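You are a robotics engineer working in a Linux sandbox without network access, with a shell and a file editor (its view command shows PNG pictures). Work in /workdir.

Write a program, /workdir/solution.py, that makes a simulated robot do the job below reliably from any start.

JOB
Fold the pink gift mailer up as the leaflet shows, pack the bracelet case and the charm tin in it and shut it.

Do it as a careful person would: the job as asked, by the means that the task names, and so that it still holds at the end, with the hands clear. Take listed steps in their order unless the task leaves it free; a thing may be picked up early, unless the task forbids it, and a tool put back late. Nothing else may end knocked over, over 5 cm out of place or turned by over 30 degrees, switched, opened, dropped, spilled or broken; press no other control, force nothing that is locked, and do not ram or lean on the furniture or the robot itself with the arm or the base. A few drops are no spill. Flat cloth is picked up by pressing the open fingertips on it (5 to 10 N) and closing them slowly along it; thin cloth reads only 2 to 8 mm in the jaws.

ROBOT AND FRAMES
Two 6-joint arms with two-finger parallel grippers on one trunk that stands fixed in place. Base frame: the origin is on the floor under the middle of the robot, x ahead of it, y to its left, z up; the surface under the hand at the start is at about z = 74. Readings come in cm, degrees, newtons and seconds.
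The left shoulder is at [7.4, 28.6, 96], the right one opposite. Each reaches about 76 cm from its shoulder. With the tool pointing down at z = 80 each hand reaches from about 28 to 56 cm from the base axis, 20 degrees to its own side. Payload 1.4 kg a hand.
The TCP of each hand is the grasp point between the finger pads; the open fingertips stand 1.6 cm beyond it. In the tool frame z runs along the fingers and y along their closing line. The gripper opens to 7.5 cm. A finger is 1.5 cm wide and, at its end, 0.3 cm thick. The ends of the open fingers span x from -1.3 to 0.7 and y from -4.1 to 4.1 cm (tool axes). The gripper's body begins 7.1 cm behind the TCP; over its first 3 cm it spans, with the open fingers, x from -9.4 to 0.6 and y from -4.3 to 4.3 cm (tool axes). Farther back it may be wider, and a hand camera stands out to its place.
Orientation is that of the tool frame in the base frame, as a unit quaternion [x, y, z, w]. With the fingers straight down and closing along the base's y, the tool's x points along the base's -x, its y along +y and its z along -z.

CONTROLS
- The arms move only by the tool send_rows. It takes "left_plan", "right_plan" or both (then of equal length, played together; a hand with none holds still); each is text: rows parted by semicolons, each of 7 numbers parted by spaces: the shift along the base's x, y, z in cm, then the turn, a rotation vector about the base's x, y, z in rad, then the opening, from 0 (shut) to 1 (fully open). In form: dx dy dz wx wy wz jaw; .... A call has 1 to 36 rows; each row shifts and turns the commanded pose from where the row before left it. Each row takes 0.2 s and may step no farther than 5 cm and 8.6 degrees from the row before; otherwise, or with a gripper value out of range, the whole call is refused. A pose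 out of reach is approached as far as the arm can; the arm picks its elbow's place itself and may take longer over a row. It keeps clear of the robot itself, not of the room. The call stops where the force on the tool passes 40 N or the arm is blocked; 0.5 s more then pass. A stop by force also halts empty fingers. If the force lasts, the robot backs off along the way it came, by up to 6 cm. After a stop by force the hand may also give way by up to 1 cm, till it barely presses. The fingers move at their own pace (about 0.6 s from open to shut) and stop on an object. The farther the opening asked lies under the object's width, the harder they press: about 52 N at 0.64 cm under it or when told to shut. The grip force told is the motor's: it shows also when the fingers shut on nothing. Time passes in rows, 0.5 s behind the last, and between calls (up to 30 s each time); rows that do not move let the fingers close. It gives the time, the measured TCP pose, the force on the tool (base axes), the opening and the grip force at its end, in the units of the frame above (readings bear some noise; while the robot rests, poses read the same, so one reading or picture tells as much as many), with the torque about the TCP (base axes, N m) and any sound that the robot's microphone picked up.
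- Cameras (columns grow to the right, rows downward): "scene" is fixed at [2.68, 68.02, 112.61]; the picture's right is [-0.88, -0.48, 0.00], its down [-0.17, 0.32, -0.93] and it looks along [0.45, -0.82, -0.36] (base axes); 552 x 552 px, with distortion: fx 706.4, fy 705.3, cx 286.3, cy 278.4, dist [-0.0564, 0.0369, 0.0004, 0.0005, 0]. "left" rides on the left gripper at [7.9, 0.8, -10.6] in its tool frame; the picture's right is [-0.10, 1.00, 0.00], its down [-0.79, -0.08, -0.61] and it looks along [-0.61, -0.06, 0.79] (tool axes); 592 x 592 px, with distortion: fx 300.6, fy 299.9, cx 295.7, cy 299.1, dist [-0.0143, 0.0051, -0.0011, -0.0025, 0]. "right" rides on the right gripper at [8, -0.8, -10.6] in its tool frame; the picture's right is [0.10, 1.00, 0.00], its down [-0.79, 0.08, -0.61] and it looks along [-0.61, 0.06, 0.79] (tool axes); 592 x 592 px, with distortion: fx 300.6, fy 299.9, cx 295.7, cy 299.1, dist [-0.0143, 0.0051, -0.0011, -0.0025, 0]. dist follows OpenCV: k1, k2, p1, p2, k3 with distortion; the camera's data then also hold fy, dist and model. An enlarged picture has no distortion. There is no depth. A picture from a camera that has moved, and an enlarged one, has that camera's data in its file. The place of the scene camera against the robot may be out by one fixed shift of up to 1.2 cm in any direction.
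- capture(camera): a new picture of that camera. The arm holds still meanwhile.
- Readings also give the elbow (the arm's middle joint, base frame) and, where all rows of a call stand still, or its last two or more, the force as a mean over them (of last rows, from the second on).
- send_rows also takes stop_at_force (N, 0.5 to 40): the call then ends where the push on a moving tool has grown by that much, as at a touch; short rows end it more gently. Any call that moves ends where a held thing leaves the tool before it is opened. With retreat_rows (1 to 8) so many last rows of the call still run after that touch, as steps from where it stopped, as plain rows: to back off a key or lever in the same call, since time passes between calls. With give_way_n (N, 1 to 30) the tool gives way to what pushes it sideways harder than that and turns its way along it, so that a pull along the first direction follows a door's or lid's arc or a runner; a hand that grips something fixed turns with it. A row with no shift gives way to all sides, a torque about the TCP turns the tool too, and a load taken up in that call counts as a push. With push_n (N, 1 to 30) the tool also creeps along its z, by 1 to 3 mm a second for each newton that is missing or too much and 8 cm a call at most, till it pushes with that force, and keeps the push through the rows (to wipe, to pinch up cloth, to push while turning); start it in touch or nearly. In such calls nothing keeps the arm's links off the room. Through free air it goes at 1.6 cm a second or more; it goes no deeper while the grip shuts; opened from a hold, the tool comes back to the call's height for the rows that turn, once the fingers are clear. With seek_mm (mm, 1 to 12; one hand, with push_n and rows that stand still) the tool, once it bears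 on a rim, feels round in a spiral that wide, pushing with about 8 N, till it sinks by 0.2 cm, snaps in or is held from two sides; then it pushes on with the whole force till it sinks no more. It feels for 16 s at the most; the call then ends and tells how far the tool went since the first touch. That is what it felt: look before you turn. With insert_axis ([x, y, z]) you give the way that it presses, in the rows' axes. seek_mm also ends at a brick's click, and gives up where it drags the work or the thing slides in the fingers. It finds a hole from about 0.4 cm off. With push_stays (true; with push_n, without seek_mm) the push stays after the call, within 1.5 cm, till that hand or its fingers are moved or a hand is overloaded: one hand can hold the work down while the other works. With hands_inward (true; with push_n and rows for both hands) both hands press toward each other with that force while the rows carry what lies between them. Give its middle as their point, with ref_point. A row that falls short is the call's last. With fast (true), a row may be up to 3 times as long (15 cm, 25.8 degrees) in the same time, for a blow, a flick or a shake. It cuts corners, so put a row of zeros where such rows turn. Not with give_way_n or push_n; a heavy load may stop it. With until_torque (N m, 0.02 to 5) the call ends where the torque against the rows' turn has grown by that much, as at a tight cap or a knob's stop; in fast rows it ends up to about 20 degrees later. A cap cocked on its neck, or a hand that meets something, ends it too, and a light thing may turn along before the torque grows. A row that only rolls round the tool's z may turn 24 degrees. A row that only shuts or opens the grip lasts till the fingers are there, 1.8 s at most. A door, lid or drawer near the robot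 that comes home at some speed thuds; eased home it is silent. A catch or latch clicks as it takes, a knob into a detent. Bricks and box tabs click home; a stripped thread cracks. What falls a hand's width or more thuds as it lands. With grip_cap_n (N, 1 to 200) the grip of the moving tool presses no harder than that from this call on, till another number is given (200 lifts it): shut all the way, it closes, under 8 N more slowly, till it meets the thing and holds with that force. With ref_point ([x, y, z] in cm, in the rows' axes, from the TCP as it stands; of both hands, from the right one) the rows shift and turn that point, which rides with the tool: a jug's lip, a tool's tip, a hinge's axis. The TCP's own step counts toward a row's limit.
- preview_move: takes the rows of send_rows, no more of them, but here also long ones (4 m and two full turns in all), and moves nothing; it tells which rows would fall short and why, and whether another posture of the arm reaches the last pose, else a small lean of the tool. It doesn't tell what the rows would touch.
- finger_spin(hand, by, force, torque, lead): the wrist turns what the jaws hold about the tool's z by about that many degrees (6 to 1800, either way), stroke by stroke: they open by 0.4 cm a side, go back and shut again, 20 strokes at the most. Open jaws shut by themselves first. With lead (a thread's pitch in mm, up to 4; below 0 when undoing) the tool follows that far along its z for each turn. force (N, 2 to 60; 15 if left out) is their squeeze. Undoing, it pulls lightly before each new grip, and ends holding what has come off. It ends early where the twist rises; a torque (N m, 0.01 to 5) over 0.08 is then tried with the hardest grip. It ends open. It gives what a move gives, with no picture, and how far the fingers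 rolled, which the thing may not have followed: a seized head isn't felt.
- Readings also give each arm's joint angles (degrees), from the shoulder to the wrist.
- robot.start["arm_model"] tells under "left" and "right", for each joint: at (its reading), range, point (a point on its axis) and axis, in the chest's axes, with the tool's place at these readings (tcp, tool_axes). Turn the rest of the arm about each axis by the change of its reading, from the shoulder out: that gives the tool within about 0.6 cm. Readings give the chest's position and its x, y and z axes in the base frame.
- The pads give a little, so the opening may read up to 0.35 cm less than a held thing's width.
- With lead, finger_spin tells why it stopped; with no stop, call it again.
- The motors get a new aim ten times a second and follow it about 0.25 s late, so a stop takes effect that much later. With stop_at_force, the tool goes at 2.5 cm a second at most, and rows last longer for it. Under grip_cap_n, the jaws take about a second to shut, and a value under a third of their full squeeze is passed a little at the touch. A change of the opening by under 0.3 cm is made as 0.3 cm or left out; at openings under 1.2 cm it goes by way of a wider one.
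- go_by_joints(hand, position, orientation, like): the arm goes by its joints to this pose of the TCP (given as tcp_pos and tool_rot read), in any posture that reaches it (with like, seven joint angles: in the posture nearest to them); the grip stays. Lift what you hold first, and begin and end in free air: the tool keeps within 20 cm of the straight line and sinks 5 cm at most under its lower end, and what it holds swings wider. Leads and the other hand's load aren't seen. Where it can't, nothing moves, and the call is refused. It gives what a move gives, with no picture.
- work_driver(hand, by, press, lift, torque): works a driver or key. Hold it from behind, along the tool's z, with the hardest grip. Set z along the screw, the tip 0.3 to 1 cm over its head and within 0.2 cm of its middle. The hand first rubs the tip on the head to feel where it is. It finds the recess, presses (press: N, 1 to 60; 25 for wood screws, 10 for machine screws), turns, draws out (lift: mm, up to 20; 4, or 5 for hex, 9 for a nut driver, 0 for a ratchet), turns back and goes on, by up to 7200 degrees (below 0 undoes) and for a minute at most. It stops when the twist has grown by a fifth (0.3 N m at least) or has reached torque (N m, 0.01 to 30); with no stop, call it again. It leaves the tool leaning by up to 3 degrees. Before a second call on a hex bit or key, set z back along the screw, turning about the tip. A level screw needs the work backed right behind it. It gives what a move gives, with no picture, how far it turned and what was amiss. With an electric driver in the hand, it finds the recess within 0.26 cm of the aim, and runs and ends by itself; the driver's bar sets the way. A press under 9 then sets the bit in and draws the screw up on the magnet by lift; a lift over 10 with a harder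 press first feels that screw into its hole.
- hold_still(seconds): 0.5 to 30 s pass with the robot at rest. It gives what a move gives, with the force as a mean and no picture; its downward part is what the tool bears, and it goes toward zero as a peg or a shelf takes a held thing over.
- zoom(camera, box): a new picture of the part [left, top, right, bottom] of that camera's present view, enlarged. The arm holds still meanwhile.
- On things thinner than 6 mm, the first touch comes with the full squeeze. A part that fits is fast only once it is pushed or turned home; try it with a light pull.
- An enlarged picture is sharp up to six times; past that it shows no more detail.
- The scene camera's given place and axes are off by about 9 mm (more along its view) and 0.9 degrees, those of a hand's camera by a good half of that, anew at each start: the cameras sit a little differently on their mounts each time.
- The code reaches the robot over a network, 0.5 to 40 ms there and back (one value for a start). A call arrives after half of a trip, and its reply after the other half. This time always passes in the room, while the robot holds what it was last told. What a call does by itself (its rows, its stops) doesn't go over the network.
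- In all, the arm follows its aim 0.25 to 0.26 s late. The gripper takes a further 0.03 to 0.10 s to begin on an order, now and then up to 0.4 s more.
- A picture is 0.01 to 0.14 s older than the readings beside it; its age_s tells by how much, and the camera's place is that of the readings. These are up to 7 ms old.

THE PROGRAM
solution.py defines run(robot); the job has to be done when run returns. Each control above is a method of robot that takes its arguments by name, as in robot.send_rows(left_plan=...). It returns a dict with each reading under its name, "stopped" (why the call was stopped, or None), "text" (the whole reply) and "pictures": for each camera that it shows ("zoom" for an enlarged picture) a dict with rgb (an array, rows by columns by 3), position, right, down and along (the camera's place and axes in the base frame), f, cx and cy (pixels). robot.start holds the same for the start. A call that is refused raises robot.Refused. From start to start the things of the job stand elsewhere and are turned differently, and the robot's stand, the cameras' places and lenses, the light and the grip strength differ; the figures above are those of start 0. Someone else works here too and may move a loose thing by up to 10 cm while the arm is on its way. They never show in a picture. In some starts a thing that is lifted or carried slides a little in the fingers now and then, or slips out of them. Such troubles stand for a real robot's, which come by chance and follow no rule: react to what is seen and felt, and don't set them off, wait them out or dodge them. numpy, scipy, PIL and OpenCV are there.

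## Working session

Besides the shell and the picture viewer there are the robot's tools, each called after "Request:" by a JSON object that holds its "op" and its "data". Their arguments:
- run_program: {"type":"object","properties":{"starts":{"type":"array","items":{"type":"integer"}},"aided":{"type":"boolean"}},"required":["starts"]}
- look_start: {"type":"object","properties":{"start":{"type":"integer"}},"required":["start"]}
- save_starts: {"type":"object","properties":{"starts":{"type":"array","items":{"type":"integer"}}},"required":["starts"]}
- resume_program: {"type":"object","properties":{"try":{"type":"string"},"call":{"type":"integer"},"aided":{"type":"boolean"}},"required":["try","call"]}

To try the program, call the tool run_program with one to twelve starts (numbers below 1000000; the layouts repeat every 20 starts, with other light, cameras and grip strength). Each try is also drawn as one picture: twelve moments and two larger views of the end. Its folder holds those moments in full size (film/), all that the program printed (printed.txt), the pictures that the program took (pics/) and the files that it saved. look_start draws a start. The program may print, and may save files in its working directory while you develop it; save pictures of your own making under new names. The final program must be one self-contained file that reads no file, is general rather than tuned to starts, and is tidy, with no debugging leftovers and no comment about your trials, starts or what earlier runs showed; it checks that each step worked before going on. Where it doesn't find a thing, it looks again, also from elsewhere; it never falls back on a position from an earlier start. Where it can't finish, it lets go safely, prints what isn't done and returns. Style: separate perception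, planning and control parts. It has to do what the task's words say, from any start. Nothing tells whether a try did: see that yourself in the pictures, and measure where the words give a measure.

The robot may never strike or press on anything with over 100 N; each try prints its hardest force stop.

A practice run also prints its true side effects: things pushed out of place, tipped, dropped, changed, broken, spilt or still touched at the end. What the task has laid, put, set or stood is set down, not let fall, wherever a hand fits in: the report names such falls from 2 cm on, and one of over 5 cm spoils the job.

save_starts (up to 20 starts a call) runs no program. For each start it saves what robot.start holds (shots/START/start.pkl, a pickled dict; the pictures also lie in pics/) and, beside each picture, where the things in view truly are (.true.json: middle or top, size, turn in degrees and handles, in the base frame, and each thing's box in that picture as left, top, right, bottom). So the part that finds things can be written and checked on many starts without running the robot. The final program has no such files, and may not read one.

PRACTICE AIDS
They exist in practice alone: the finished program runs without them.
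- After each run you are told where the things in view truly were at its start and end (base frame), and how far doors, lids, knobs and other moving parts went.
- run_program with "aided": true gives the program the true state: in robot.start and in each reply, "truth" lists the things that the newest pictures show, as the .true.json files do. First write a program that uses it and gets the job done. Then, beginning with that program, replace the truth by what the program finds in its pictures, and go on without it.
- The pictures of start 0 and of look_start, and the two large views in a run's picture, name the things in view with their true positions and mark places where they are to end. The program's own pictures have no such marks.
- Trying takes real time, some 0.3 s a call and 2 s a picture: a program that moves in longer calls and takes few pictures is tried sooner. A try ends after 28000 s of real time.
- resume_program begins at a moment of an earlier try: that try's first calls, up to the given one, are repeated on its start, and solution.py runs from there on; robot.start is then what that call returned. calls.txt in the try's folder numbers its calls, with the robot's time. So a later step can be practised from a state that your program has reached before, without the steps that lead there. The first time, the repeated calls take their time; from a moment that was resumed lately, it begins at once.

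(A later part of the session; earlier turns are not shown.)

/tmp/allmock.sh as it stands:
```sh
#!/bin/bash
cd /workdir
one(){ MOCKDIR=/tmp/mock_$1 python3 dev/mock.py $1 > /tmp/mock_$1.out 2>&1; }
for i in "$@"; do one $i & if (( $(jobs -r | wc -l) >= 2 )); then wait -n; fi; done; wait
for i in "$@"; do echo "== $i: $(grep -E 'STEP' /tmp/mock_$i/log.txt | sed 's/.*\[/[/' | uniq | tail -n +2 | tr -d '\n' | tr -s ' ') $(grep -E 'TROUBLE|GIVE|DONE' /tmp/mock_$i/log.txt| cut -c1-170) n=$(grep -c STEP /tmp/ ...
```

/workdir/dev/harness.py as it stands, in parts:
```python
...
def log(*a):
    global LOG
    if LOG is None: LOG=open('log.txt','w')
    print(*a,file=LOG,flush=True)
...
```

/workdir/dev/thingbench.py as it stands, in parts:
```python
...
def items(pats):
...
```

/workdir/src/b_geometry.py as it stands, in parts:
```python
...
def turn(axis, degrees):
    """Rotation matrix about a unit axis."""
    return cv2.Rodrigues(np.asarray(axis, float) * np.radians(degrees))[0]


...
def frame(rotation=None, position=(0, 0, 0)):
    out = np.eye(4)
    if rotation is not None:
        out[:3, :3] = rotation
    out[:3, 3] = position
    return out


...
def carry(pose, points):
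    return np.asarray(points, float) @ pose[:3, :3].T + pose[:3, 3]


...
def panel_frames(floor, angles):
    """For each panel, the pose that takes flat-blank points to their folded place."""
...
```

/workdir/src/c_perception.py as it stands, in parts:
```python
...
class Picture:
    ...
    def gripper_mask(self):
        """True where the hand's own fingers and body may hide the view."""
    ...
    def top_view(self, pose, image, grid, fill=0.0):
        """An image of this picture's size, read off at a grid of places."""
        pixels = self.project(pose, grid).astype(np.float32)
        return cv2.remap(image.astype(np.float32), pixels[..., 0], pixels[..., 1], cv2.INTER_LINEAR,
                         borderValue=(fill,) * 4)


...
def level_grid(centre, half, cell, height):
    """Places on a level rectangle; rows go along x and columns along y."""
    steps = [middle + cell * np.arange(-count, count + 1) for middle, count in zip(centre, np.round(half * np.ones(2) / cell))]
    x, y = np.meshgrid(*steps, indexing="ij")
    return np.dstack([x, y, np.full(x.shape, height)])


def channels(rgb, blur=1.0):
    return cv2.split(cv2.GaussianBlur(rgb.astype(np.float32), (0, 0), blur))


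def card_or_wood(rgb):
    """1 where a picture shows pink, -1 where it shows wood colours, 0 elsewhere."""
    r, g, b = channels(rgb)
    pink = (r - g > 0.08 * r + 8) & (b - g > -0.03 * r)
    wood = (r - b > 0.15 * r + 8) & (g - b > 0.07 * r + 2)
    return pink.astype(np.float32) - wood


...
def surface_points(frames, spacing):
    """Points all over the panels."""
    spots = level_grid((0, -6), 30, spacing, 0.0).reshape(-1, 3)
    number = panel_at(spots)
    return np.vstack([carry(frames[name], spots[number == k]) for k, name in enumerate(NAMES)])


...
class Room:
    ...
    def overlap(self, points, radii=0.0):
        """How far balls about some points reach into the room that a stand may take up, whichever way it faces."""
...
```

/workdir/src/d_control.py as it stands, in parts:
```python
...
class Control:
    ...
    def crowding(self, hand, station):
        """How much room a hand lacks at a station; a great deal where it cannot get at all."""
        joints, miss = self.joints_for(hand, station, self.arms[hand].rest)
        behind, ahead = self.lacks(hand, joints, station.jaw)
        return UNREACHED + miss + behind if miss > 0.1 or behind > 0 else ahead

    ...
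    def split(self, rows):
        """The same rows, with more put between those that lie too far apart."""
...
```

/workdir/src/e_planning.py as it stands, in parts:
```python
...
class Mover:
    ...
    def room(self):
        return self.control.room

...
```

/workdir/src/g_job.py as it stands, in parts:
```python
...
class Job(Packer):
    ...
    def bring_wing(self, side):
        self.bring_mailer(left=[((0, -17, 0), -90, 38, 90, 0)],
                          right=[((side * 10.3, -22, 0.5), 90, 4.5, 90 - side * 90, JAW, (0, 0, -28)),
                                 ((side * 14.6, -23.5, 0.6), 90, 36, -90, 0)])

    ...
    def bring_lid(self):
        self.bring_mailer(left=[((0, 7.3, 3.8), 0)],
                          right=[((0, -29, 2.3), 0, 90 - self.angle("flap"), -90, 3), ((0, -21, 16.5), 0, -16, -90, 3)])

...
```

View /tmp/b.png

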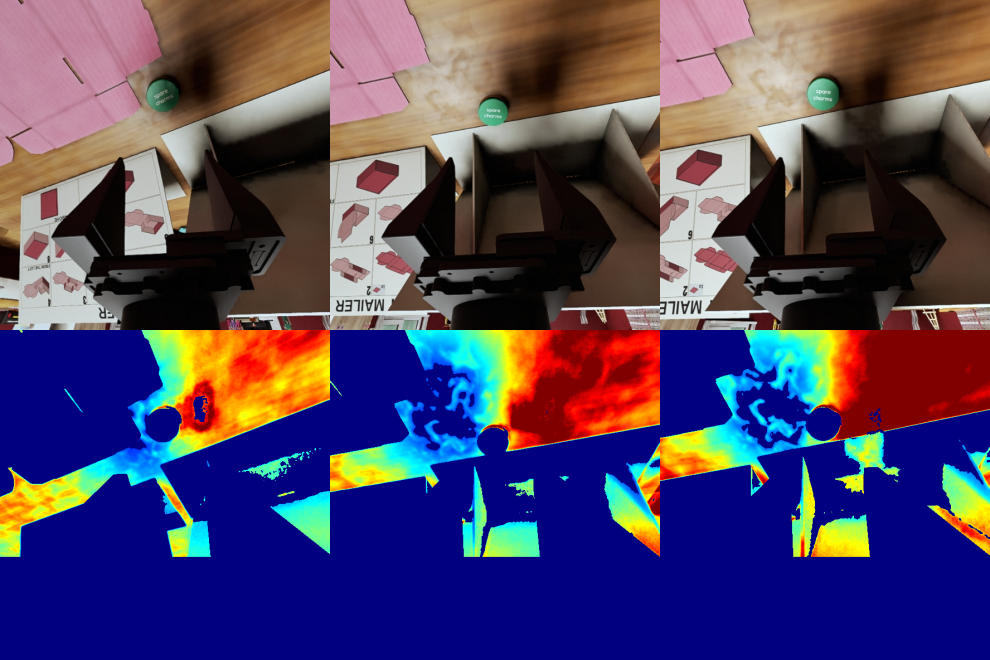

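```bash
cd /workdir; cat > /tmp/q.py <<'EOF'
import sys; sys.path.insert(0,'/workdir/dev')
from harness import *
grid=level_grid((48,0),(44,68),0.5,TABLE)
res={}
tests=[(0.6,0,50),(0.6,0.5,50),(0.6,0.6,50),(0.6,0.7,50),(0.75,0.5,50),(0.75,0.6,50),(0.6,0.6,75),(0.5,0.6,75)]
nv=0
for d in sorted(glob.glob('runs/0[56]*')):
    T={}
    for g in sorted(glob.glob(d+'/ck_[0-9]*.pkl'))[:4]:
        try:
            for n,t in pickle.load(open(g,'rb'))['T'].items(): T.setdefault(n,t)
        except Exception: pass
    st=[t for k,t in T.items() if 'leaflet' in k]
    if len(st)<2: continue
    inside=np.zeros(grid.shape[:2],bool)
    for t in st:
        l=(grid[...,:2]-t['centre'][:2])@turn(EZ,t['yaw'])[:2,:2]
        inside|=(np.abs(l[...,0])<18.5)&(np.abs(l[...,1])<7.2)
    tab=(grid[...,0]>32)&(grid[...,0]<50)&(np.abs(grid[...,1])<55)
    acc={k:np.zeros(grid.shape[:2],bool) for k in tests}; sur={}
    for i,f in enumerate(sorted(glob.glob(d+'/thing_*.pkl'))):
        try: D=pickle.load(open(f,'rb'))
        except Exception: continue
        for p,cam in D['views']:
            r,_,b=channels(p.rgb); wood,warmth=(card_or_wood(p.rgb)<0)&~p.gripper_mask(),np.log((r+10)/(b+10))
            if not wood.any(): continue
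            nv+=1
            for k in tests:
                m=wood&(warmth>k[0]*np.percentile(warmth[wood],k[2]))&(r>k[1]*np.median(r[wood]))
                acc[k]|=cv2.morphologyEx((p.top_view(cam,m,grid)>0.5).astype(np.uint8),cv2.MORPH_OPEN,np.ones((3,3)))>0
        if i==0: sur={k:(v&tab).sum() for k,v in acc.items()}
    print(d,' '.join('%4d/%4d'%((acc[k]&inside).sum(),sur.get(k,0)) for k in tests))
print(nv)
EOF
python3 /tmp/q.py
```

```text
runs/050_start14   12/3315    0/3295    0/3254    0/3229    0/2817    0/2783    0/2793    0/3217
runs/051_start14    0/   0    0/   0    0/   0    0/   0    0/   0    0/   0    0/   0    0/   0
runs/055_start14    0/1634    0/1471    0/1198    0/1000    0/1289    0/1015    0/1054    0/1198
runs/056_start14    0/   0    0/   0    0/   0    0/   0    0/   0    0/   0    0/   0    0/   0
runs/057_start14  175/2004    0/1585    0/1362    0/1146    0/1121    0/ 891    0/ 741    0/1138
runs/058_start34  208/3387    0/3344    0/3320    0/3269    0/2931    0/2906    0/2810    0/3219
runs/059_start13  703/3585  387/3583  387/3568  383/3527  372/2973  372/2948  361/2990  384/3316
runs/061_start13  212/3576    0/3575    0/3557    0/3514    0/2974    0/2956    0/2996    0/3326
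runs/062_start24    0/4241    0/4229    0/4216    0/4197    0/3797    0/3787    0/3631    0/4034
runs/062_start3  680/4444  680/4409  680/4384  680/4330  680/3807  680/3782  680/3731  680/4282
runs/062_start33   20/3335    0/3325    0/3313    0/3243    0/2853    0/2841    0/2901    0/3143
runs/063_start11  303/4434   15/4416    0/4363    0/4275    0/3987    0/3933    0/3958    0/4165
runs/063_start23  142/4144    0/4121    0/4111    0/4073    0/3523    0/3512    0/3212    0/3725
runs/063_start4  327/3855    0/3844    0/3834    0/3818    0/3484    0/3473    0/3297    0/3577
runs/064_start17  415/4858   14/4812    0/4795    0/4749    0/4213    0/4195    0/3933    0/4406
runs/064_start19  157/4494    0/4371    0/4316    0/4253    0/3897    0/3837    0/3475    0/3981
runs/064_start43  102/3920    0/3898    0/3885    0/3861    0/3479    0/3466    0/3415    0/3775
runs/064_start7 1734/3834  983/3812  978/3804  957/3767  972/3405  969/3398  968/3369  974/3693
249
```

```bash
cd /workdir; sed -n 40,88p runs/064_start7/log.txt | cut -c1-170 | grep -v picture_from; sed -n 276,300p runs/064_start7/log.txt | cut -c1-150
```

```text
  #47 come_over:107  l[6.4 6.3 4.9] lag[-0.4 0.5 -0.1] F[6. -3. -3.] | 
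  #48 slide_mailer:137  l[6.6 6.1 2.2] lag[-0.2 0.3 0.3] F[-0. -0. 3.] | 
  #49 slide_mailer:138  l[6.9 5.8 1.8] lag[-0. 0.3 0.1] F[-5. 4. 3.] | 
  #50 slide_mailer:139  l[6.8 6. 1.5] lag[0. 0.2 0.2] F[-1. -0. 2.] | 
  #51 slide_mailer:139  l[6.8 6. 1.2] lag[0. 0.2 0.2] F[-1. 0. 4.] | 
  #52 slide_mailer:139  l[6.9 6. 0.9] lag[0.1 0.2 0.2] F[-2. 1. 2.] | 
  #53 slide_mailer:139  l[6.9 6. 0.8] lag[0.1 0.2 0.4] F[-5. 3. 6.] | 
  #54 slide_mailer:139  l[6.8 6. 0.7] lag[0. 0.2 0.6] F[-6. 4. 11.] | 
  #55 slide_mailer:139  l[6.8 6. 0.6] lag[-0. 0.2 -0.2] F[-3. 3. 12.] | 
  #56 come_over:107  r[-7. -26.1 5.1] lag[-0.5 -0.3 0.1] F[4. -0. -2.] | 
  #57 slide_mailer:137  r[-7. -26. 2.] lag[-0.5 -0.2 0.1] F[0. -0. 3.] | 
  #58 slide_mailer:138  r[-6.4 -25.8 1.8] lag[-0.3 -0.2 0. ] F[-3. -2. 3.] | 
  #59 slide_mailer:139  r[-6.6 -25.9 1.5] lag[-0.1 -0.1 0.2] F[1. 1. 2.] | 
  #60 slide_mailer:139  r[-6.6 -26. 1.2] lag[-0.1 -0.2 0.2] F[0. 1. 3.] | 
  #61 slide_mailer:139  r[-6.5 -25.9 0.9] lag[-0. -0.1 0.2] F[0. 0. 4.] | 
  #62 slide_mailer:139  r[-6.7 -26. 0.5] lag[-0.2 -0.2 0.1] F[-1. 0. 11.] | 
  #63 slide_mailer:139  r[-6.7 -26. 0.6] lag[-0.2 -0.2 -0.1] F[3. 1. 0.] | 
  #64 slide_mailer:139  r[-6.8 -26. 0.4] lag[-0.3 -0.2 0.1] F[-2. -0. 26.] | 
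  #65 slide_mailer:139  r[-6.7 -26. 0.6] lag[-0.2 -0.2 -0.2] F[2. 0. 2.] | 
  #66 slide_mailer:139  r[-6.7 -26. 0.4] lag[-0.2 -0.2 0. ] F[-3. 0. 20.] | 
  #67 slide_mailer:139  r[-6.7 -26. 0.6] lag[-0.2 -0.2 -0.2] F[2. 1. 3.] | 
  #68 slide_mailer:139  r[-6.7 -26. 0.5] lag[-0.2 -0.2 0.1] F[-1. 1. 14.] | 
  #69 slide_mailer:142  l[6.6 6.7 0.6] lag[0.1 -0.5 -0.2] F[2. -8. 10.] r[-6.8 -25.7 0.4] lag[-0.2 -1.2 0. ] F[-2. -8. 22.] | 
  #70 slide_mailer:142  l[6.4 8.4 0.6] lag[0.1 -0.2 -0.2] F[2. -6. 14.] r[-7. -24.1 0.5] lag[-0.2 -1. -0.2] F[4. -5. 8.] box 35.1 0.9 74.2 y-1 t0 | 
  #71 slide_mailer:142  l[6.2 10. 0.6] lag[0.1 -0. -0.2] F[2. -7. 12.] r[-7.1 -22.6 0.5] lag[-0.3 -0.9 -0.1] F[-1. -6. 11.] box 35.0 2.2 74.2 y-1 t0 | 
  #72 slide_mailer:142  l[5.9 11.6 0.7] lag[0.1 0.1 -0.2] F[4. -6. 12.] r[-7.4 -20.8 0.5] lag[-0.5 -0.5 -0. ] F[3. -6. 9.] box 34.8 3.6 74.2 y-1 t0 | 
  #73 slide_mailer:142  l[5.5 12.9 0.6] lag[0. 0.1 -0.3] F[2. -8. 12.] r[-7.4 -19.7 0.4] lag[-0.4 -0.7 -0. ] F[-2. -9. 16.] box 34.6 4.8 74.2 y-1 t0 | 
  #74 slide_mailer:145  l[5.5 13.1 1.1] lag[-0. 0.2 -0.2] F[4. -3. -3.] r[-7. -19. 1.3] lag[0.1 0. -0. ] F[1. 1. -3.] box 34.6 5.0 74.2 y-1 t0 | 
  #75 slide_mailer:145  l[5.7 13.1 4. ] lag[0.2 0.2 -0.3] F[1. -1. -5.] r[-6.8 -18.8 4.3] lag[0.2 0.2 -0. ] F[1. -1. -5.] | 
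  #76 rise:102  r[-6.1 -25.7 6.2] lag[0.4 0.1 -0. ] F[1. -0. -3.] | 
  #77 park:115  r[-3.4 -44. 17.9] lag[0.6 -0. -0.1] F[-4. 1. -2.] | 
LOOK #81 left ok pose[33.3  4.7 -0.4] err[-1.3 -0.3  0.6]
  #82 park:115  l[-4.3 33.6 17.8] lag[0.3 0.4 -0.2] F[4. 1. 1.] | 
  #95 park:115  r[-4. -42.7 18. ] lag[-0.3 0.1 -0. ] F[5. -1. 2.] | 
STEP #107 lift the inner wall  t=150 [33.3  4.6 -0.7]
  #321 picture_from:170  l[21.4 25.8 0.8] lag[-0.4 0.1 -0.2] F[11. 0. 1.] | 
THING #322 charm tin [51.9 25.4] err[-0.6 -0.8] -74 tilt0
  #323 picture_from:170  l[22.1 20.6 1.1] lag[0.4 -0.1 0.1] F[-4. -0. 0.] | 
THING #324 charm tin [51.7 25.5] err[-0.8 -0.7] -74 tilt0
  #325 picture_from:170  l[21.5 20.7 0.8] lag[-0. -0.1 -0.2] F[10. -1. 1.] | 
THING #326 charm tin [51.8 25.6] err[-0.7 -0.6] -74 tilt0
  #327 come_over:107  l[21.9 21.4 9. ] lag[0.3 -0.2 0.2] F[-6. 1. 1.] | 
  #328 slide_thing:83  l[21.3 21.4 3.7] lag[-0.3 -0.2 0.5] F[-2. -0. 2.] | 
  #329 slide_thing:84  l[21.7 21.5 2.9] lag[0.1 -0.1 0.3] F[-2. -0. 3.] | 
  #330 slide_thing:84  l[21.5 21.5 2.5] lag[-0.1 -0.1 0.2] F[3. -1. 2.] | 
  #331 slide_thing:84  l[21.6 21.5 2.3] lag[0. -0.1 0.3] F[-3. 1. 2.] | 
  #332 slide_thing:84  l[21.6 21.5 1.9] lag[-0. -0.1 0.2] F[-1. -0. 3.] | 
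  #333 slide_thing:84  l[21.6 21.5 1.8] lag[0. -0.1 0.4] F[-7. -1. 5.] | 
  #334 slide_thing:84  l[21.6 21.5 1.8] lag[0. -0. 0.7] F[-0. -1. 8.] | 
  #335 slide_thing:84  l[21.6 21.5 1.7] lag[0. -0.1 0.9] F[8. -1. 13.] | 
  #336 slide_thing:84  l[21.6 21.5 1.6] lag[0. -0.1 -0.2] F[-4. -1. 13.] | 
  #337 slide_thing:87  l[21.6 24.7 1.7] lag[-0.2 -0.2 -0.2] F[6. -6. 14.] | 
  #338 slide_thing:87  l[21.6 26.7 1.7] lag[-0.2 0.2 -0.2] F[-9. -3. 12.] | 
  #339 slide_thing:88  l[22.1 26.6 6.3] lag[0.3 0. -0.4] F[1. -1. -2.] | 
  #340 rise:102  l[22.2 26.6 8.1] lag[0.3 0. -0.7] F[0. -0. -3.] | 
  #341 picture_from:170  l[21.4 25.9 0.7] lag[-0.4 0.1 -0.3] F[11. -1. 2.] | 
THING #342 charm tin [51.6 30.4] err[-0.6 -0.8] -74 tilt0
  #343 come_over:107  l[-6.9 6.2 8.9] lag[-0.1 0.4 0.1] F[3. -3. -1.] | 
  #344 slide_mailer:137  l[-7.2 6.3 2. ] lag[-0.4 0.5 0.1] F[1. 1. 2.] | 
  #345 slide_mailer:138  l[-6.6 5.7 1.8] lag[-0.1 0.2 0. ] F[-3. 2. 2.] | 
```

```bash
cd /workdir; grep -E "STEP|LOOK" runs/064_start43/log.txt | cut -c1-150 | sed -n 1,80p
```

```text
STEP #0 find the blank  t=0 [40.  0.  0.]
STEP #21 lay out the blank  t=37 [31.5  3.3 10.3]
LOOK #52 left ok pose[29.3  5.3  2.3] err[0.3 0.  0.3]
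STEP #74 lift the inner wall  t=118 [29.   5.3  2.3]
LOOK #95 left ok pose[29.2  5.3  2.6] err[ 0.2 -0.   0.6] I=10(+1.5)
STEP #95 fold the far side  t=169 [29.2  5.3  2.6]
LOOK #118 left ok pose[29.   5.2  2.8] err[ 0.1  0.  -0.2] fS=10(-1.6)
LOOK #147 left ok pose[27.7  4.5  4.5] err[0.3 0.1 0.5] fS=81(+2.0)
STEP #147 fold the near side  t=278 [27.7  4.5  4.5]
LOOK #186 left ok pose[38.2 11.3  5.4] err[0.7 0.1 0.4]
LOOK #216 left ok pose[39.9 11.9  2.4] err[0.7 0.  0.4]
LOOK #241 left ok pose[39.8 11.8  1.9] err[ 0.7 -0.  -0.1] nS=12(+3.9)
LOOK #270 left ok pose[39.9 11.7  1.4] err[ 0.7  0.  -0.6] nS=83(-0.1)
STEP #270 fold the near front ear  t=480 [39.9 11.7  1.4]
LOOK #301 left ok pose[37.8  9.7 -0.5] err[ 0.6  0.1 -0.5]
LOOK #322 left ok pose[38.5  9.4 -1.4] err[ 0.6 -0.1 -0.4] nS=84(-0.8) nFE=85(-0.1)
STEP #322 fold the near back ear  t=568 [38.5  9.4 -1.4]
LOOK #342 right ok pose[38.8  9.8 -0.2] err[ 0.5  0.2 -0.2] nS=84(-1.4) nFE=85(+3.1) nBE=91(+0.2)
STEP #342 fold the far front ear  t=616 [38.8  9.8 -0.2]
LOOK #377 left ok pose[33.6  6.4 -1.7] err[0.5 0.  0.3] nFE=85(+2.2) nBE=90(+1.5)
LOOK #408 left ok pose[32.8  6.3 -0.7] err[0.5 0.1 0.3] nFE=85(+2.3) nBE=90(+1.3)
LOOK #429 left ok pose[33.2  6.4 -1.2] err[ 0.5 -0.  -0.2] fS=81(+1.3) fFE=84(+0.6)
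STEP #429 fold the far back ear  t=746 [33.2  6.4 -1.2]
LOOK #449 right ok pose[33.   6.2 -0.6] err[ 0.3 -0.  -0.6] fS=82(+0.8) fFE=84(+2.3) fBE=93(+0.3)
STEP #449 roll the front wall  t=790 [33.   6.2 -0.6]
LOOK #482 left ok pose[35.4  6.   0.1] err[ 0.4 -0.1  0.1] fFE=83(+0.8) fBE=93(+0.7) nFE=85(+1.6) nBE=90(+2.8)
LOOK #527 right ok pose[35.5  6.4 -0.6] err[0.2 0.1 0.4] R=90(-3.5) I=89(+3.4) fBE=92(+0.2) nBE=90(-0.6)
STEP #527 fold the far wing  t=925 [35.5  6.4 -0.6]
LOOK #562 left ok pose[30.9  6.2 -2.5] err[ 0.2 -0.1  0.5] R=90(-3.4) I=89(+3.3) fBE=92(+0.9) nBE=90(+3.0)
LOOK #586 right ok pose[31.   6.2 -2.6] err[ 0.2 -0.1  0.4] R=90(-3.3) I=89(+3.3?) fW=12(-0.4)
LOOK #617 right ok pose[31.   6.3 -2.8] err[ 0.3 -0.1  0.2] R=90(-3.2) I=89(+3.1?) fW=95(+0.2)
STEP #617 fold the near wing  t=1088 [31.   6.3 -2.8]
LOOK #657 left ok pose[37.2  5.9 -2.2] err[ 0.5 -0.  -0.2] R=90(-3.3) I=90(+3.0) fBE=92(+1.1) nBE=90(+1.6)
LOOK #688 left ok pose[38.3  5.9 -2. ] err[ 0.5 -0.   0. ] R=90(-3.2) I=90(+3.1) fBE=92(+1.6) nBE=90(+2.5)
LOOK #721 left ok pose[38.6  6.  -0.4] err[ 0.5 -0.  -0.4] R=90(-3.2) I=90(+3.0) fBE=92(+1.6) nBE=90(+3.0)
LOOK #746 right ok pose[38.2  6.1 -0.6] err[0.4 0.  0.4] R=90(-3.1) I=90(+2.9?) nW=6(-1.1)
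LOOK #780 right ok pose[37.4  6.8  9.3] err[0.4 0.  0.3] R=90(-2.9) I=90(+2.8) nW=31(-1.0)
STEP #780 fold the near wing  t=1337 [37.4  6.8  9.3]
LOOK #816 left ok pose[38.3  6.5  6.5] err[ 0.7 -0.  -0.5] R=90(-3.0) I=90(+2.9) fBE=92(+1.6) nBE=90(+3.1)
LOOK #851 left ok pose[38.7  6.2  4.9] err[ 0.7 -0.1 -0.1] R=89(-2.9) I=90(+2.9) fBE=92(+1.3) nBE=90(+3.2)
LOOK #886 left ok pose[39.   6.1  3.8] err[ 0.7 -0.2 -0.2] R=89(-2.9) I=90(+2.9) fBE=92(+1.9) nBE=90(+3.6)
LOOK #912 right ok pose[38.9  6.3  3.6] err[ 0.6  0.  -0.4] R=89(-2.8) I=90(+2.8?) nW=95(-1.3)
STEP #912 fold the flap  t=1516 [38.9  6.3  3.6]
LOOK #937 right ok pose[38.9  6.7  3.8] err[0.5 0.1 0.8] R=89(-2.7) I=90(+2.7) Fl=13(+1.1)
LOOK #971 right ok pose[39.   6.7  3.5] err[0.6 0.1 0.5] R=89(-2.7) I=90(+2.7) Fl=67(+0.9)
STEP #971 fold the near back ear  t=1627 [39.   6.7  3.5]
LOOK #992 right ok pose[38.8  7.   3.4] err[0.5 0.1 0.4] nBE=94(-0.3)
STEP #992 pack the bracelet case  t=1673 [38.8  7.   3.4]
LOOK #1029 left ok pose[38.4  6.   1.7] err[ 0.7 -0.2 -0.3] fBE=91(+0.6) nBE=94(+4.1)
LOOK #1063 left ok pose[38.3  6.1  1.4] err[ 0.7 -0.1  0.4] fBE=91(+1.8) nBE=94(+3.7)
LOOK #1096 left ok pose[38.3  6.   1.3] err[ 0.7 -0.2  0.3] fBE=91(+1.5) nBE=94(+4.7)
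STEP #1114 pack the bracelet case  t=1822 [38.3  6.   1.3]
LOOK #1142 right ok pose[38.2  6.3  1.2] err[0.6 0.1 0.2]
STEP #1144 pack the charm tin  t=1858 [38.2  6.3  1.2]
LOOK #1168 left ok pose[38.3  6.   1.2] err[ 0.7 -0.2  0.2]
STEP #1170 shut the lid  t=1898 [38.3  6.   1.2]
LOOK #1186 right ok pose[38.3  6.2  1.2] err[0.7 0.  0.2] B=0(+10.8?) L=-1(+0.8) Fl=67(+0.4)
LOOK #1219 SHUT True B=88 L=89 Fl=90 fW=91 nW=94
```

```bash
cd /workdir; cat dev/sub.py; cat dev/sum2.sh; cat dev/allmock.sh; cat dev/mock.py | head -80
```

```text
def sub(f,a,b,n=1):
    s=open(f).read(); assert s.count(a)>=1,(f,a); assert n==0 or s.count(a)==n,(f,a,s.count(a)); open(f,'w').write(s.replace(a,b))
def between(f,a,b,new):
    s=open(f).read(); i=s.index(a); k=s.index(b,i); open(f,'w').write(s[:i]+new+s[k:])
A,G,P,C,E,K,J=['/workdir/src/'+n for n in ('a_head.py','b_geometry.py','c_perception.py','d_control.py','e_planning.py','f_packing.py','g_job.py')]
#!/bin/bash
# short summary: no pose errors, only changed hinges
cd /workdir; dev/sum.sh "$@" | sed -E 's/ err\[[^]]*\]//g; s/ R=[0-9]\([^)]*\)//g; s/ I=[0-9]\([^)]*\)//g; s/fold the //; s/ t=[0-9]+//; s/THING (#[0-9]+) (bracelet|charm) /\1 /g; s/work:[0-9]+ > //; s/stopped in row [0-9]+ //; s/a move was cut short: //; s/the force on the tool passed its limit at//; s/\(the readings[^[]*//; s/ \|#[0-9]+( \|)/ |\1/g; s/\(([+-][01]\.[0-9]\??)\)//g' | grep -v "^Could\|^Backing" | cut -c1-${W:-420}
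#!/bin/bash
cd /workdir
one(){ SOL=/tmp/sol_mock.py MOCKDIR=/tmp/mock_$1 python3 dev/mock.py $1 > /tmp/mock_$1.out 2>&1; }
for i in "$@"; do one $i & if (( $(jobs -r | wc -l) >= 2 )); then wait -n; fi; done; wait
for i in "$@"; do echo "== $i: $(grep -E 'STEP' /tmp/mock_$i/log.txt | sed 's/.*\[/[/' | uniq | tail -n +2 | tr -d '\n' | tr -s ' ') $(grep -E 'TROUBLE|GIVE|DONE' /tmp/mock_$i/log.txt| cut -c1-170) n=$(grep -c STEP /tmp/mock_$i/log.txt)"; awk '/CLOSE/{for(i=1;i<=NF;i++){if($i=="hands")h=$(i+1); if($i=="body")b=$(i+1); if($i=="table")t=$(i+1); if($i=="stand")s=$(i+1)} if(h<3.5||b<0.5||t<0.7||s<0)print} /Error|Traceback/{print}' /tmp/mock_$i.out | head -${NL:-3}; done
"""Dry run of solution.py on a purely kinematic robot (blank pictures): catches crashes and reach faults."""
import sys,os,pickle,json,runpy
sys.path.insert(0,'/workdir/dev')
from harness import *
from clear import *
CONTROL=[None]
_play=Control.play
def play(self,*a,**k): CONTROL[0]=self; return _play(self,*a,**k)
Control.play=play
class Mock:
    class Refused(Exception): pass
    def __init__(s,i,ck=None):
        s.start=pickle.load(open(f'/workdir/shots/{i}/start.pkl','rb')); T={}
        for c in ['scene','left','right']:
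            for t in json.load(open(f'/workdir/shots/{i}/pics/000_{c}.true.json'))['things']: T[t['name']]=t
        s.start['truth']=list(T.values()); s.cur={k:v for k,v in s.start.items() if k!='pictures'}
        s.arms={h:Arm(s.start['arm_model'][h],np.array(s.start['chest position'])) for h in HANDS}
        s.mount={h:invert(s.pose(h))@Picture(s.start['pictures'][h],h,0,0,0).pose for h in HANDS}
        if ck:
            s.start['truth']=[]
            o=pickle.load(open(ck,'rb'))['obj']; c=getattr(o,'control',o); s.cur={k:v for k,v in c.reading.items() if k not in('pictures','truth')}
        s.cur['text']=''; s.cur['stopped']=None; s.P={h:s.pose(h) for h in HANDS}
    def pose(s,h): return frame(Rotation.from_quat(s.cur[h+'_tool_rot']).as_matrix(),s.cur[h+'_tcp_pos'])
    def send_rows(s,left_plan=None,right_plan=None,**kw):
        s.cur=dict(s.cur); s.k=getattr(s,'k',0)+1
        R={h:np.array([[float(v) for v in r.split()] for r in pl.split(';')]) for h,pl in (('left',left_plan),('right',right_plan)) if pl}
        q={h:np.array(s.cur[h+'_joint angles'])[JOINTS] for h in HANDS}; n=len(next(iter(R.values()))); assert n<=36; G=[]
        for k in range(n):
            for h in R:
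                r=R[h][k]; assert np.linalg.norm(r[:3])<=5 and np.degrees(np.linalg.norm(r[3:6]))<=8.6 and 0<=r[6]<=1,r
                s.P[h]=frame(cv2.Rodrigues(r[3:6])[0]@s.P[h][:3,:3],s.P[h][:3,3]+r[:3]); q[h],_=s.arms[h].solve(s.P[h],q[h],0)
            C={h:s.arms[h].chain(q[h]) for h in HANDS}
            G.append((hand_gap(C['left'],C['right']),min(body_gap(C[h]) for h in R),min(np.vstack(hull(C[h][0],0)[1:])[:,2].min() for h in R)-TABLE,min(stand_gap(C[h],CFG['job'].room) for h in R)))
        G=np.min(G,0)
        if (G<(4.0,1.0,0.7,0.0)).any():
            fr=[f for f in traceback.extract_stack() if '/src/' in f.filename and 'control' not in f.filename and f.name not in ('work','<lambda>')]
            print('CLOSE call',s.k,list(R),'hands %.1f body %.1f table %.1f stand %.1f'%tuple(G),' > '.join('%s:%d'%(f.name,f.lineno) for f in fr))
        for h in R:
            s.cur[h+'_tcp_pos']=s.P[h][:3,3].tolist(); s.cur[h+'_tool_rot']=Rotation.from_matrix(s.P[h][:3,:3]).as_quat().tolist()
            s.cur[h+'_joint angles']=np.insert(q[h],2,0).tolist(); s.cur[h+'_grip_width']=R[h][-1,6]*7.5
            s.cur.pop(h+'_mean force',None); st=CONTROL[0].station[h]; s.cur[h+'_force']=list(-st.push+(0,0,10*(not st.push.any() and any(f.name=='feel_down' for f in traceback.extract_stack()))))
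            if any(f.name=='lift_edge' for f in traceback.extract_stack()): s.cur[h+'_grip_width']=max(6.5,s.cur[h+'_grip_width'])
        s.cur['t']+=0.2*n+0.5
        return s.cur
    def hold_still(s,seconds): return s.cur
    def go_by_joints(s,hand,**k): s.P[hand]=s.pose(hand); return s.cur
    def capture(s,camera):
        p=dict(s.start['pictures'][camera]); p['rgb']=p['rgb']*0+100
        if camera!='scene':
            T=s.P[camera]@s.mount[camera]; p.update(position=T[:3,3],right=T[:3,0],down=T[:3,1],along=T[:3,2])
        return dict(text='',stopped=None,pictures={camera:p,'zoom':p})
    def zoom(s,camera,box): return s.capture(camera)
if __name__=='__main__':
    sys.argv[2:]=[os.path.abspath(a) for a in sys.argv[2:]]; D=os.environ.get('MOCKDIR','/tmp/mock'); os.makedirs(D,exist_ok=True); os.chdir(D)
    START=int(sys.argv[1]); runpy.run_path(os.environ.get('SOL','/workdir/solution.py'))['run'](Mock(int(sys.argv[1]),sys.argv[2] if len(sys.argv)>2 else None)); print('mock ok')
```

```bash
cd /workdir; cat > /tmp/q.py <<'EOF'
import sys; sys.path.insert(0,'/workdir/dev')
from harness import *
def bm(self,left=(),right=()):
    card = surface_points(panel_frames(frame(None, TABLE * EZ), self.estimate.angles), 1.0)
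    for pose in [vec(x,6,0) for x in (33,35,36,37,38,39,40,41)]+[vec(38.5,6,4),vec(38.5,6,-4),vec(38.5,9,0),vec(38.5,12,0)]:
        x,y,yaw=pose
        print(pose,np.array([self.room.edge + 8.5 - x, self.room.overlap(carry(frame(turn(EZ, yaw), (x, y, 0)), card)) + 0.8]),np.array([self.control.crowding(hand, self.at(*place, mailer=pose)) for hand, places in zip(HANDS, (left, right)) for place in places]))
Job.bring_mailer=bm
j=pickle.load(open('/workdir/runs/064_start43/ck_617.pkl','rb'))['obj']; print(j.room.stands[::16]); j.bring_wing(-1)
j=pickle.load(open('/workdir/runs/064_start43/ck_992.pkl','rb'))['obj']; j.bring_lid()
EOF
python3 /tmp/q.py
```

```text
[92.   92.   92.   92.   92.   92.   92.   55.25 52.5  52.25 49.25 50.25 51.5  52.75 54.   55.   56.25 57.25 58.5  58.5  58.5  51.   51.   51.   51.   51.   50.75 50.75 50.75 50.75 51.25 92.   92.
 92.   92.  ]
[33.  6.  0.] [-8.5  -8.65] [ 0.   21.37 24.59]
[35.  6.  0.] [-10.5   -6.65] [ 0.    0.   22.63]
[36.  6.  0.] [-11.5   -5.65] [ 0.    0.   21.65]
[37.  6.  0.] [-12.5   -4.66] [ 0.    0.   20.66]
[38.  6.  0.] [-13.5   -3.66] [0 0 0]
[39.  6.  0.] [-14.5   -2.67] [0 0 0]
[40.  6.  0.] [-15.5   -1.68] [0 0 0]
[41.  6.  0.] [-16.5   -0.72] [0 0 0]
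[38.5  6.   4. ] [-14.    -1.85] [0 0 0]
[38.5  6.  -4. ] [-14.    -2.84] [ 0.    0.   21.07]
[38.5  9.   0. ] [-14.    -3.13] [0 0 0]
[38.5 12.   0. ] [-14.    -3.13] [0 0 0]
[33.  6.  0.] [-8.5  -8.65] [0 0 0]
[35.  6.  0.] [-10.5   -6.65] [0 0 0]
[36.  6.  0.] [-11.5   -5.65] [0 0 0]
[37.  6.  0.] [-12.5   -4.66] [0 0 0]
[38.  6.  0.] [-13.5   -3.66] [0 0 0]
[39.  6.  0.] [-14.5   -2.67] [0 0 0]
[40.  6.  0.] [-15.5   -1.68] [0.   0.68 0.  ]
[41.  6.  0.] [-16.5   -0.72] [ 0.    1.67 20.1 ]
[38.5  6.   4. ] [-14.    -2.07] [0.   1.66 0.  ]
[38.5  6.  -4. ] [-14.    -2.84] [0 0 0]
[38.5  9.   0. ] [-14.    -3.13] [ 0.    0.   20.14]
[38.5 12.   0. ] [-14.    -3.13] [ 0.    0.   22.57]
```

```bash
cd /workdir; cat > /tmp/q.py <<'EOF'
import re,glob,numpy as np
np.set_printoptions(precision=1,suppress=True)
num=lambda s:np.array([float(v) for v in s.split()])
def R(a): a=np.radians(a); return np.array([[np.cos(a),-np.sin(a)],[np.sin(a),np.cos(a)]])
out=[]
for f in sorted(glob.glob('runs/06[2-4]*/log.txt')):
    L=open(f).read().split('\n'); pose=None; first={}; last={}
    for l in L:
        m=re.search(r'pose\[([^\]]*)\]',l) or re.search(r't=\d+ \[([^\]]*)\]',l)
        if m:
            p=num(m.group(1))
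            if len(last)==2 and l.startswith('LOOK'):
                s=''
                for h in 'lr':
                    want=last[h]-first[h]; got=R(-pose[2])@(R(p[2])@first[h]+p[:2]-pose[:2])-first[h]
                    n=np.linalg.norm(want); u=want/n
                    s+='  %s %4.1f short %4.1f side %4.1f'%(h,n,n-got@u,got@[-u[1],u[0]]); out.append((h=='l',n,n-got@u))
                print(f[5:16],s)
            pose=p; first={}; last={}
        if 'slide_mailer' in l:
            for h,a,b in re.findall(r' ([lr])\[([^\]]*)\] lag\[([^\]]*)\]',l):
                q=(num(a)-num(b))[:2]
                if h not in first: first[h]=q
                if ' l[' in l and ' r[' in l: last[h]=q
out=np.array(out)
for h in (1,0):
    o=out[out[:,0]==h]; print(np.polyfit(o[:,1],o[:,2],1)*10)
EOF
python3 /tmp/q.py
```

```text
062_start12   l  9.5 short  2.8 side -1.0  r  3.6 short  0.9 side  0.5
062_start12   l  3.0 short  1.6 side  0.0  r  0.9 short  1.0 side  0.0
062_start12   l  1.5 short  0.7 side -0.2  r  1.0 short  0.5 side  0.2
062_start12   l  1.1 short  0.9 side -0.1  r  0.1 short  0.1 side -0.0
062_start12   l  1.4 short  0.6 side -0.2  r  0.3 short  0.3 side -0.0
062_start24   l  9.8 short  2.3 side -0.4  r  8.2 short  0.3 side -0.0
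062_start24   l  2.3 short  1.1 side  0.0  r  0.4 short  0.2 side  0.0
062_start24   l  3.9 short  1.5 side -0.1  r  3.5 short  1.7 side  0.0
062_start24   l  5.8 short  1.3 side  0.1  r  4.5 short  0.6 side -0.1
062_start24   l  1.3 short  0.4 side -0.0  r  2.4 short  1.4 side  0.1
062_start24   l  0.5 short  0.3 side  0.1  r  1.4 short  1.0 side  0.0
062_start3/   l  1.7 short  0.3 side  0.3  r  6.2 short  1.2 side  0.1
062_start3/   l 12.7 short  2.7 side -0.4  r 11.1 short  3.2 side  0.3
062_start3/   l  2.8 short  0.8 side  0.0  r  3.2 short  0.8 side  0.0
062_start3/   l  3.2 short  1.1 side  0.1  r  1.7 short  0.3 side -0.0
062_start3/   l  8.1 short  1.7 side  0.2  r  7.7 short  1.3 side -0.1
062_start3/   l  1.8 short  0.9 side  0.1  r  1.3 short  0.6 side  0.0
062_start3/   l  5.6 short  1.8 side -0.3  r  5.7 short  2.0 side  0.0
062_start3/   l  8.2 short  1.9 side  0.1  r  7.9 short  0.8 side  0.1
062_start3/   l  8.8 short  1.5 side -0.1  r 10.1 short  1.9 side -0.0
062_start3/   l  1.5 short  0.7 side -0.1  r  1.9 short  1.0 side -0.0
062_start3/   l  0.7 short  0.5 side -0.0  r  1.0 short  0.5 side -0.1
062_start3/   l 11.9 short  2.8 side  0.1  r 10.6 short  1.1 side -0.1
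062_start33   l  8.5 short  0.9 side -0.3  r 12.9 short  1.2 side  0.1
062_start33   l 11.5 short  2.4 side -0.2  r 10.7 short  3.4 side  0.5
062_start33   l  2.3 short  0.4 side -0.1  r  3.4 short  0.1 side -0.1
062_start33   l  2.2 short  0.6 side  0.1  r  1.4 short  0.4 side  0.1
062_start33   l  8.6 short  2.2 side  0.2  r  8.4 short  1.3 side -0.2
062_start33   l  2.2 short  0.8 side -0.1  r  1.3 short  0.5 side -0.1
062_start33   l  5.0 short  1.5 side -0.1  r  5.4 short  2.1 side  0.1
062_start33   l  3.1 short -0.1 side  0.2  r  4.8 short  0.3 side  0.3
063_start11   l 10.2 short  1.8 side -1.7  r  8.9 short  1.0 side -0.0
063_start11   l  2.5 short  0.9 side -0.2  r  1.0 short  0.2 side  0.2
063_start11   l 13.8 short  3.8 side -0.5  r 13.6 short  4.9 side  0.8
063_start11   l  3.2 short  0.4 side  0.1  r  4.9 short  2.8 side  0.9
063_start11   l 11.6 short  2.6 side  0.4  r  8.7 short  0.6 side -0.4
063_start11   l  2.7 short  1.3 side  0.0  r  0.6 short  0.3 side  0.0
063_start11   l  1.4 short  0.7 side -0.0  r  0.3 short  0.1 side -0.1
063_start11   l  8.7 short  1.7 side  0.2  r  9.2 short  1.0 side -0.5
063_start11   l  1.9 short  0.6 side -0.0  r  1.6 short  0.5 side  0.1
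063_start11   l  7.8 short  1.4 side  0.5  r  8.0 short  0.9 side -0.1
063_start11   l  1.8 short  0.8 side  0.0  r  1.0 short  0.4 side -0.1
063_start11   l  8.4 short  2.7 side -0.0  r  8.4 short  2.6 side -0.0
063_start11   l  2.6 short  0.7 side  0.1  r  2.6 short  0.6 side -0.1
063_start11   l 10.4 short  2.3 side  0.7  r 10.2 short  0.9 side -0.2
063_start11   l  9.1 short  2.6 side -0.2  r 11.2 short  4.6 side -0.2
063_start11   l  2.5 short  0.8 side -0.2  r  4.7 short  2.8 side  0.2
063_start11   l  0.8 short -0.0 side  0.0  r  2.8 short  0.5 side  0.1
063_start12   l  9.5 short  2.9 side -0.9  r  3.5 short  1.3 side  0.9
063_start12   l  3.0 short  1.5 side  0.1  r  1.5 short  1.6 side -0.0
063_start12   l  1.6 short  0.6 side -0.1  r  1.6 short  0.7 side  0.1
063_start12   l  2.6 short  1.0 side -0.4  r  2.2 short  0.6 side  0.0
063_start23   l  2.1 short  0.4 side  0.1  r  7.0 short  1.1 side  0.3
063_start23   l 15.0 short  3.1 side -0.2  r 13.2 short  0.7 side -0.7
063_start23   l  3.9 short  1.0 side  0.1  r  2.2 short  0.4 side -0.1
063_start23   l  4.0 short  1.0 side  0.0  r  3.7 short  0.9 side -0.1
063_start23   l  8.9 short  1.8 side  0.5  r  8.7 short  0.8 side  0.0
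063_start23   l  1.7 short  0.9 side  0.0  r  0.8 short  0.3 side -0.0
063_start23   l  3.9 short  1.0 side  0.1  r  4.6 short  1.6 side  0.1
063_start4/   l  9.7 short  2.9 side -0.5  r  8.2 short  0.3 side -0.0
063_start4/   l  2.9 short  1.5 side  0.1  r  0.2 short  0.1 side  0.1
063_start4/   l  4.1 short  1.0 side  0.1  r  3.8 short  1.1 side  0.1
063_start4/   l  4.7 short  1.5 side -0.0  r  3.4 short  0.7 side -0.1
063_start4/   l  3.7 short  1.0 side  0.0  r  2.9 short  0.5 side -0.1
063_start4/   l  1.7 short  0.1 side  0.1  r  2.2 short  0.0 side  0.1
064_start17   l  9.9 short  1.7 side -1.1  r 14.5 short  4.5 side  1.0
064_start17   l  2.0 short  0.4 side -0.2  r  4.6 short  0.9 side  0.0
064_start17   l  8.8 short  2.9 side -0.3  r  8.4 short  3.6 side -0.2
064_start17   l  3.1 short  0.9 side  0.1  r  3.6 short  2.4 side  0.4
064_start17   l  5.1 short  1.0 side -0.3  r  3.4 short  0.7 side -0.2
064_start17   l  2.1 short  0.7 side -0.1  r  2.9 short  0.4 side  0.0
064_start19   l 10.3 short  1.7 side  0.5  r 14.8 short  1.8 side -0.3
064_start19   l  5.6 short  0.6 side -0.1  r  5.8 short  0.7 side  0.2
064_start19   l  3.0 short  0.4 side  0.2  r  2.9 short  0.4 side  0.1
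064_start43   l  2.1 short  0.4 side  0.3  r  7.1 short  1.4 side  0.2
064_start43   l 15.4 short  3.0 side  0.5  r 13.7 short  0.9 side -0.7
064_start43   l  3.6 short  1.4 side  0.1  r  1.3 short  0.4 side -0.1
064_start43   l  3.9 short  1.0 side  0.1  r  4.2 short  0.8 side -0.3
064_start43   l  7.9 short  1.7 side  0.7  r  7.7 short  1.0 side -0.1
064_start43   l  1.7 short  0.9 side -0.1  r  1.0 short  0.6 side -0.0
064_start43   l  2.9 short  0.5 side -0.1  r  3.2 short  0.5 side -0.1
064_start43   l  6.6 short  2.1 side  0.2  r  6.3 short  0.8 side  0.2
064_start43   l  7.8 short  1.6 side -0.1  r  9.2 short  2.7 side -0.1
064_start43   l  1.7 short  0.6 side  0.0  r  2.9 short  1.7 side  0.1
064_start43   l  0.6 short  0.4 side -0.0  r  1.5 short  0.5 side  0.0
064_start43   l  2.7 short  1.7 side -0.0  r  1.7 short  1.3 side  0.1
064_start43   l  2.1 short  1.5 side -0.2  r  1.2 short  0.9 side  0.2
064_start43   l  1.6 short  1.2 side -0.0  r  0.9 short  0.8 side  0.1
064_start43   l  1.5 short  0.4 side  0.2  r  2.6 short  1.1 side  0.5
064_start43   l  0.4 short  0.2 side -0.1  r  1.1 short  0.9 side -0.1
064_start43   l  0.2 short  0.2 side  0.1  r  0.9 short  0.9 side  0.1
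064_start7/   l  7.2 short  1.4 side -0.1  r  6.8 short  1.2 side  0.0
064_start7/   l  9.5 short  3.1 side  0.1  r  7.9 short  3.5 side  0.4
064_start7/   l  3.1 short  1.2 side -0.1  r  3.6 short  2.5 side  0.2
064_start7/   l  1.2 short  0.3 side  0.0  r  2.5 short  0.2 side -0.1
064_start7/   l  3.4 short  1.5 side  0.1  r  0.9 short  0.3 side  0.0
064_start7/   l  4.0 short  1.8 side  0.2  r  2.8 short  0.8 side -0.1
064_start7/   l  3.5 short  1.4 side  0.2  r  2.4 short  0.8 side  0.0
064_start7/   l  1.3 short  0.3 side  0.1  r  2.2 short  0.4 side  0.1
[2.  3.3]
[1.5 4.1]
```

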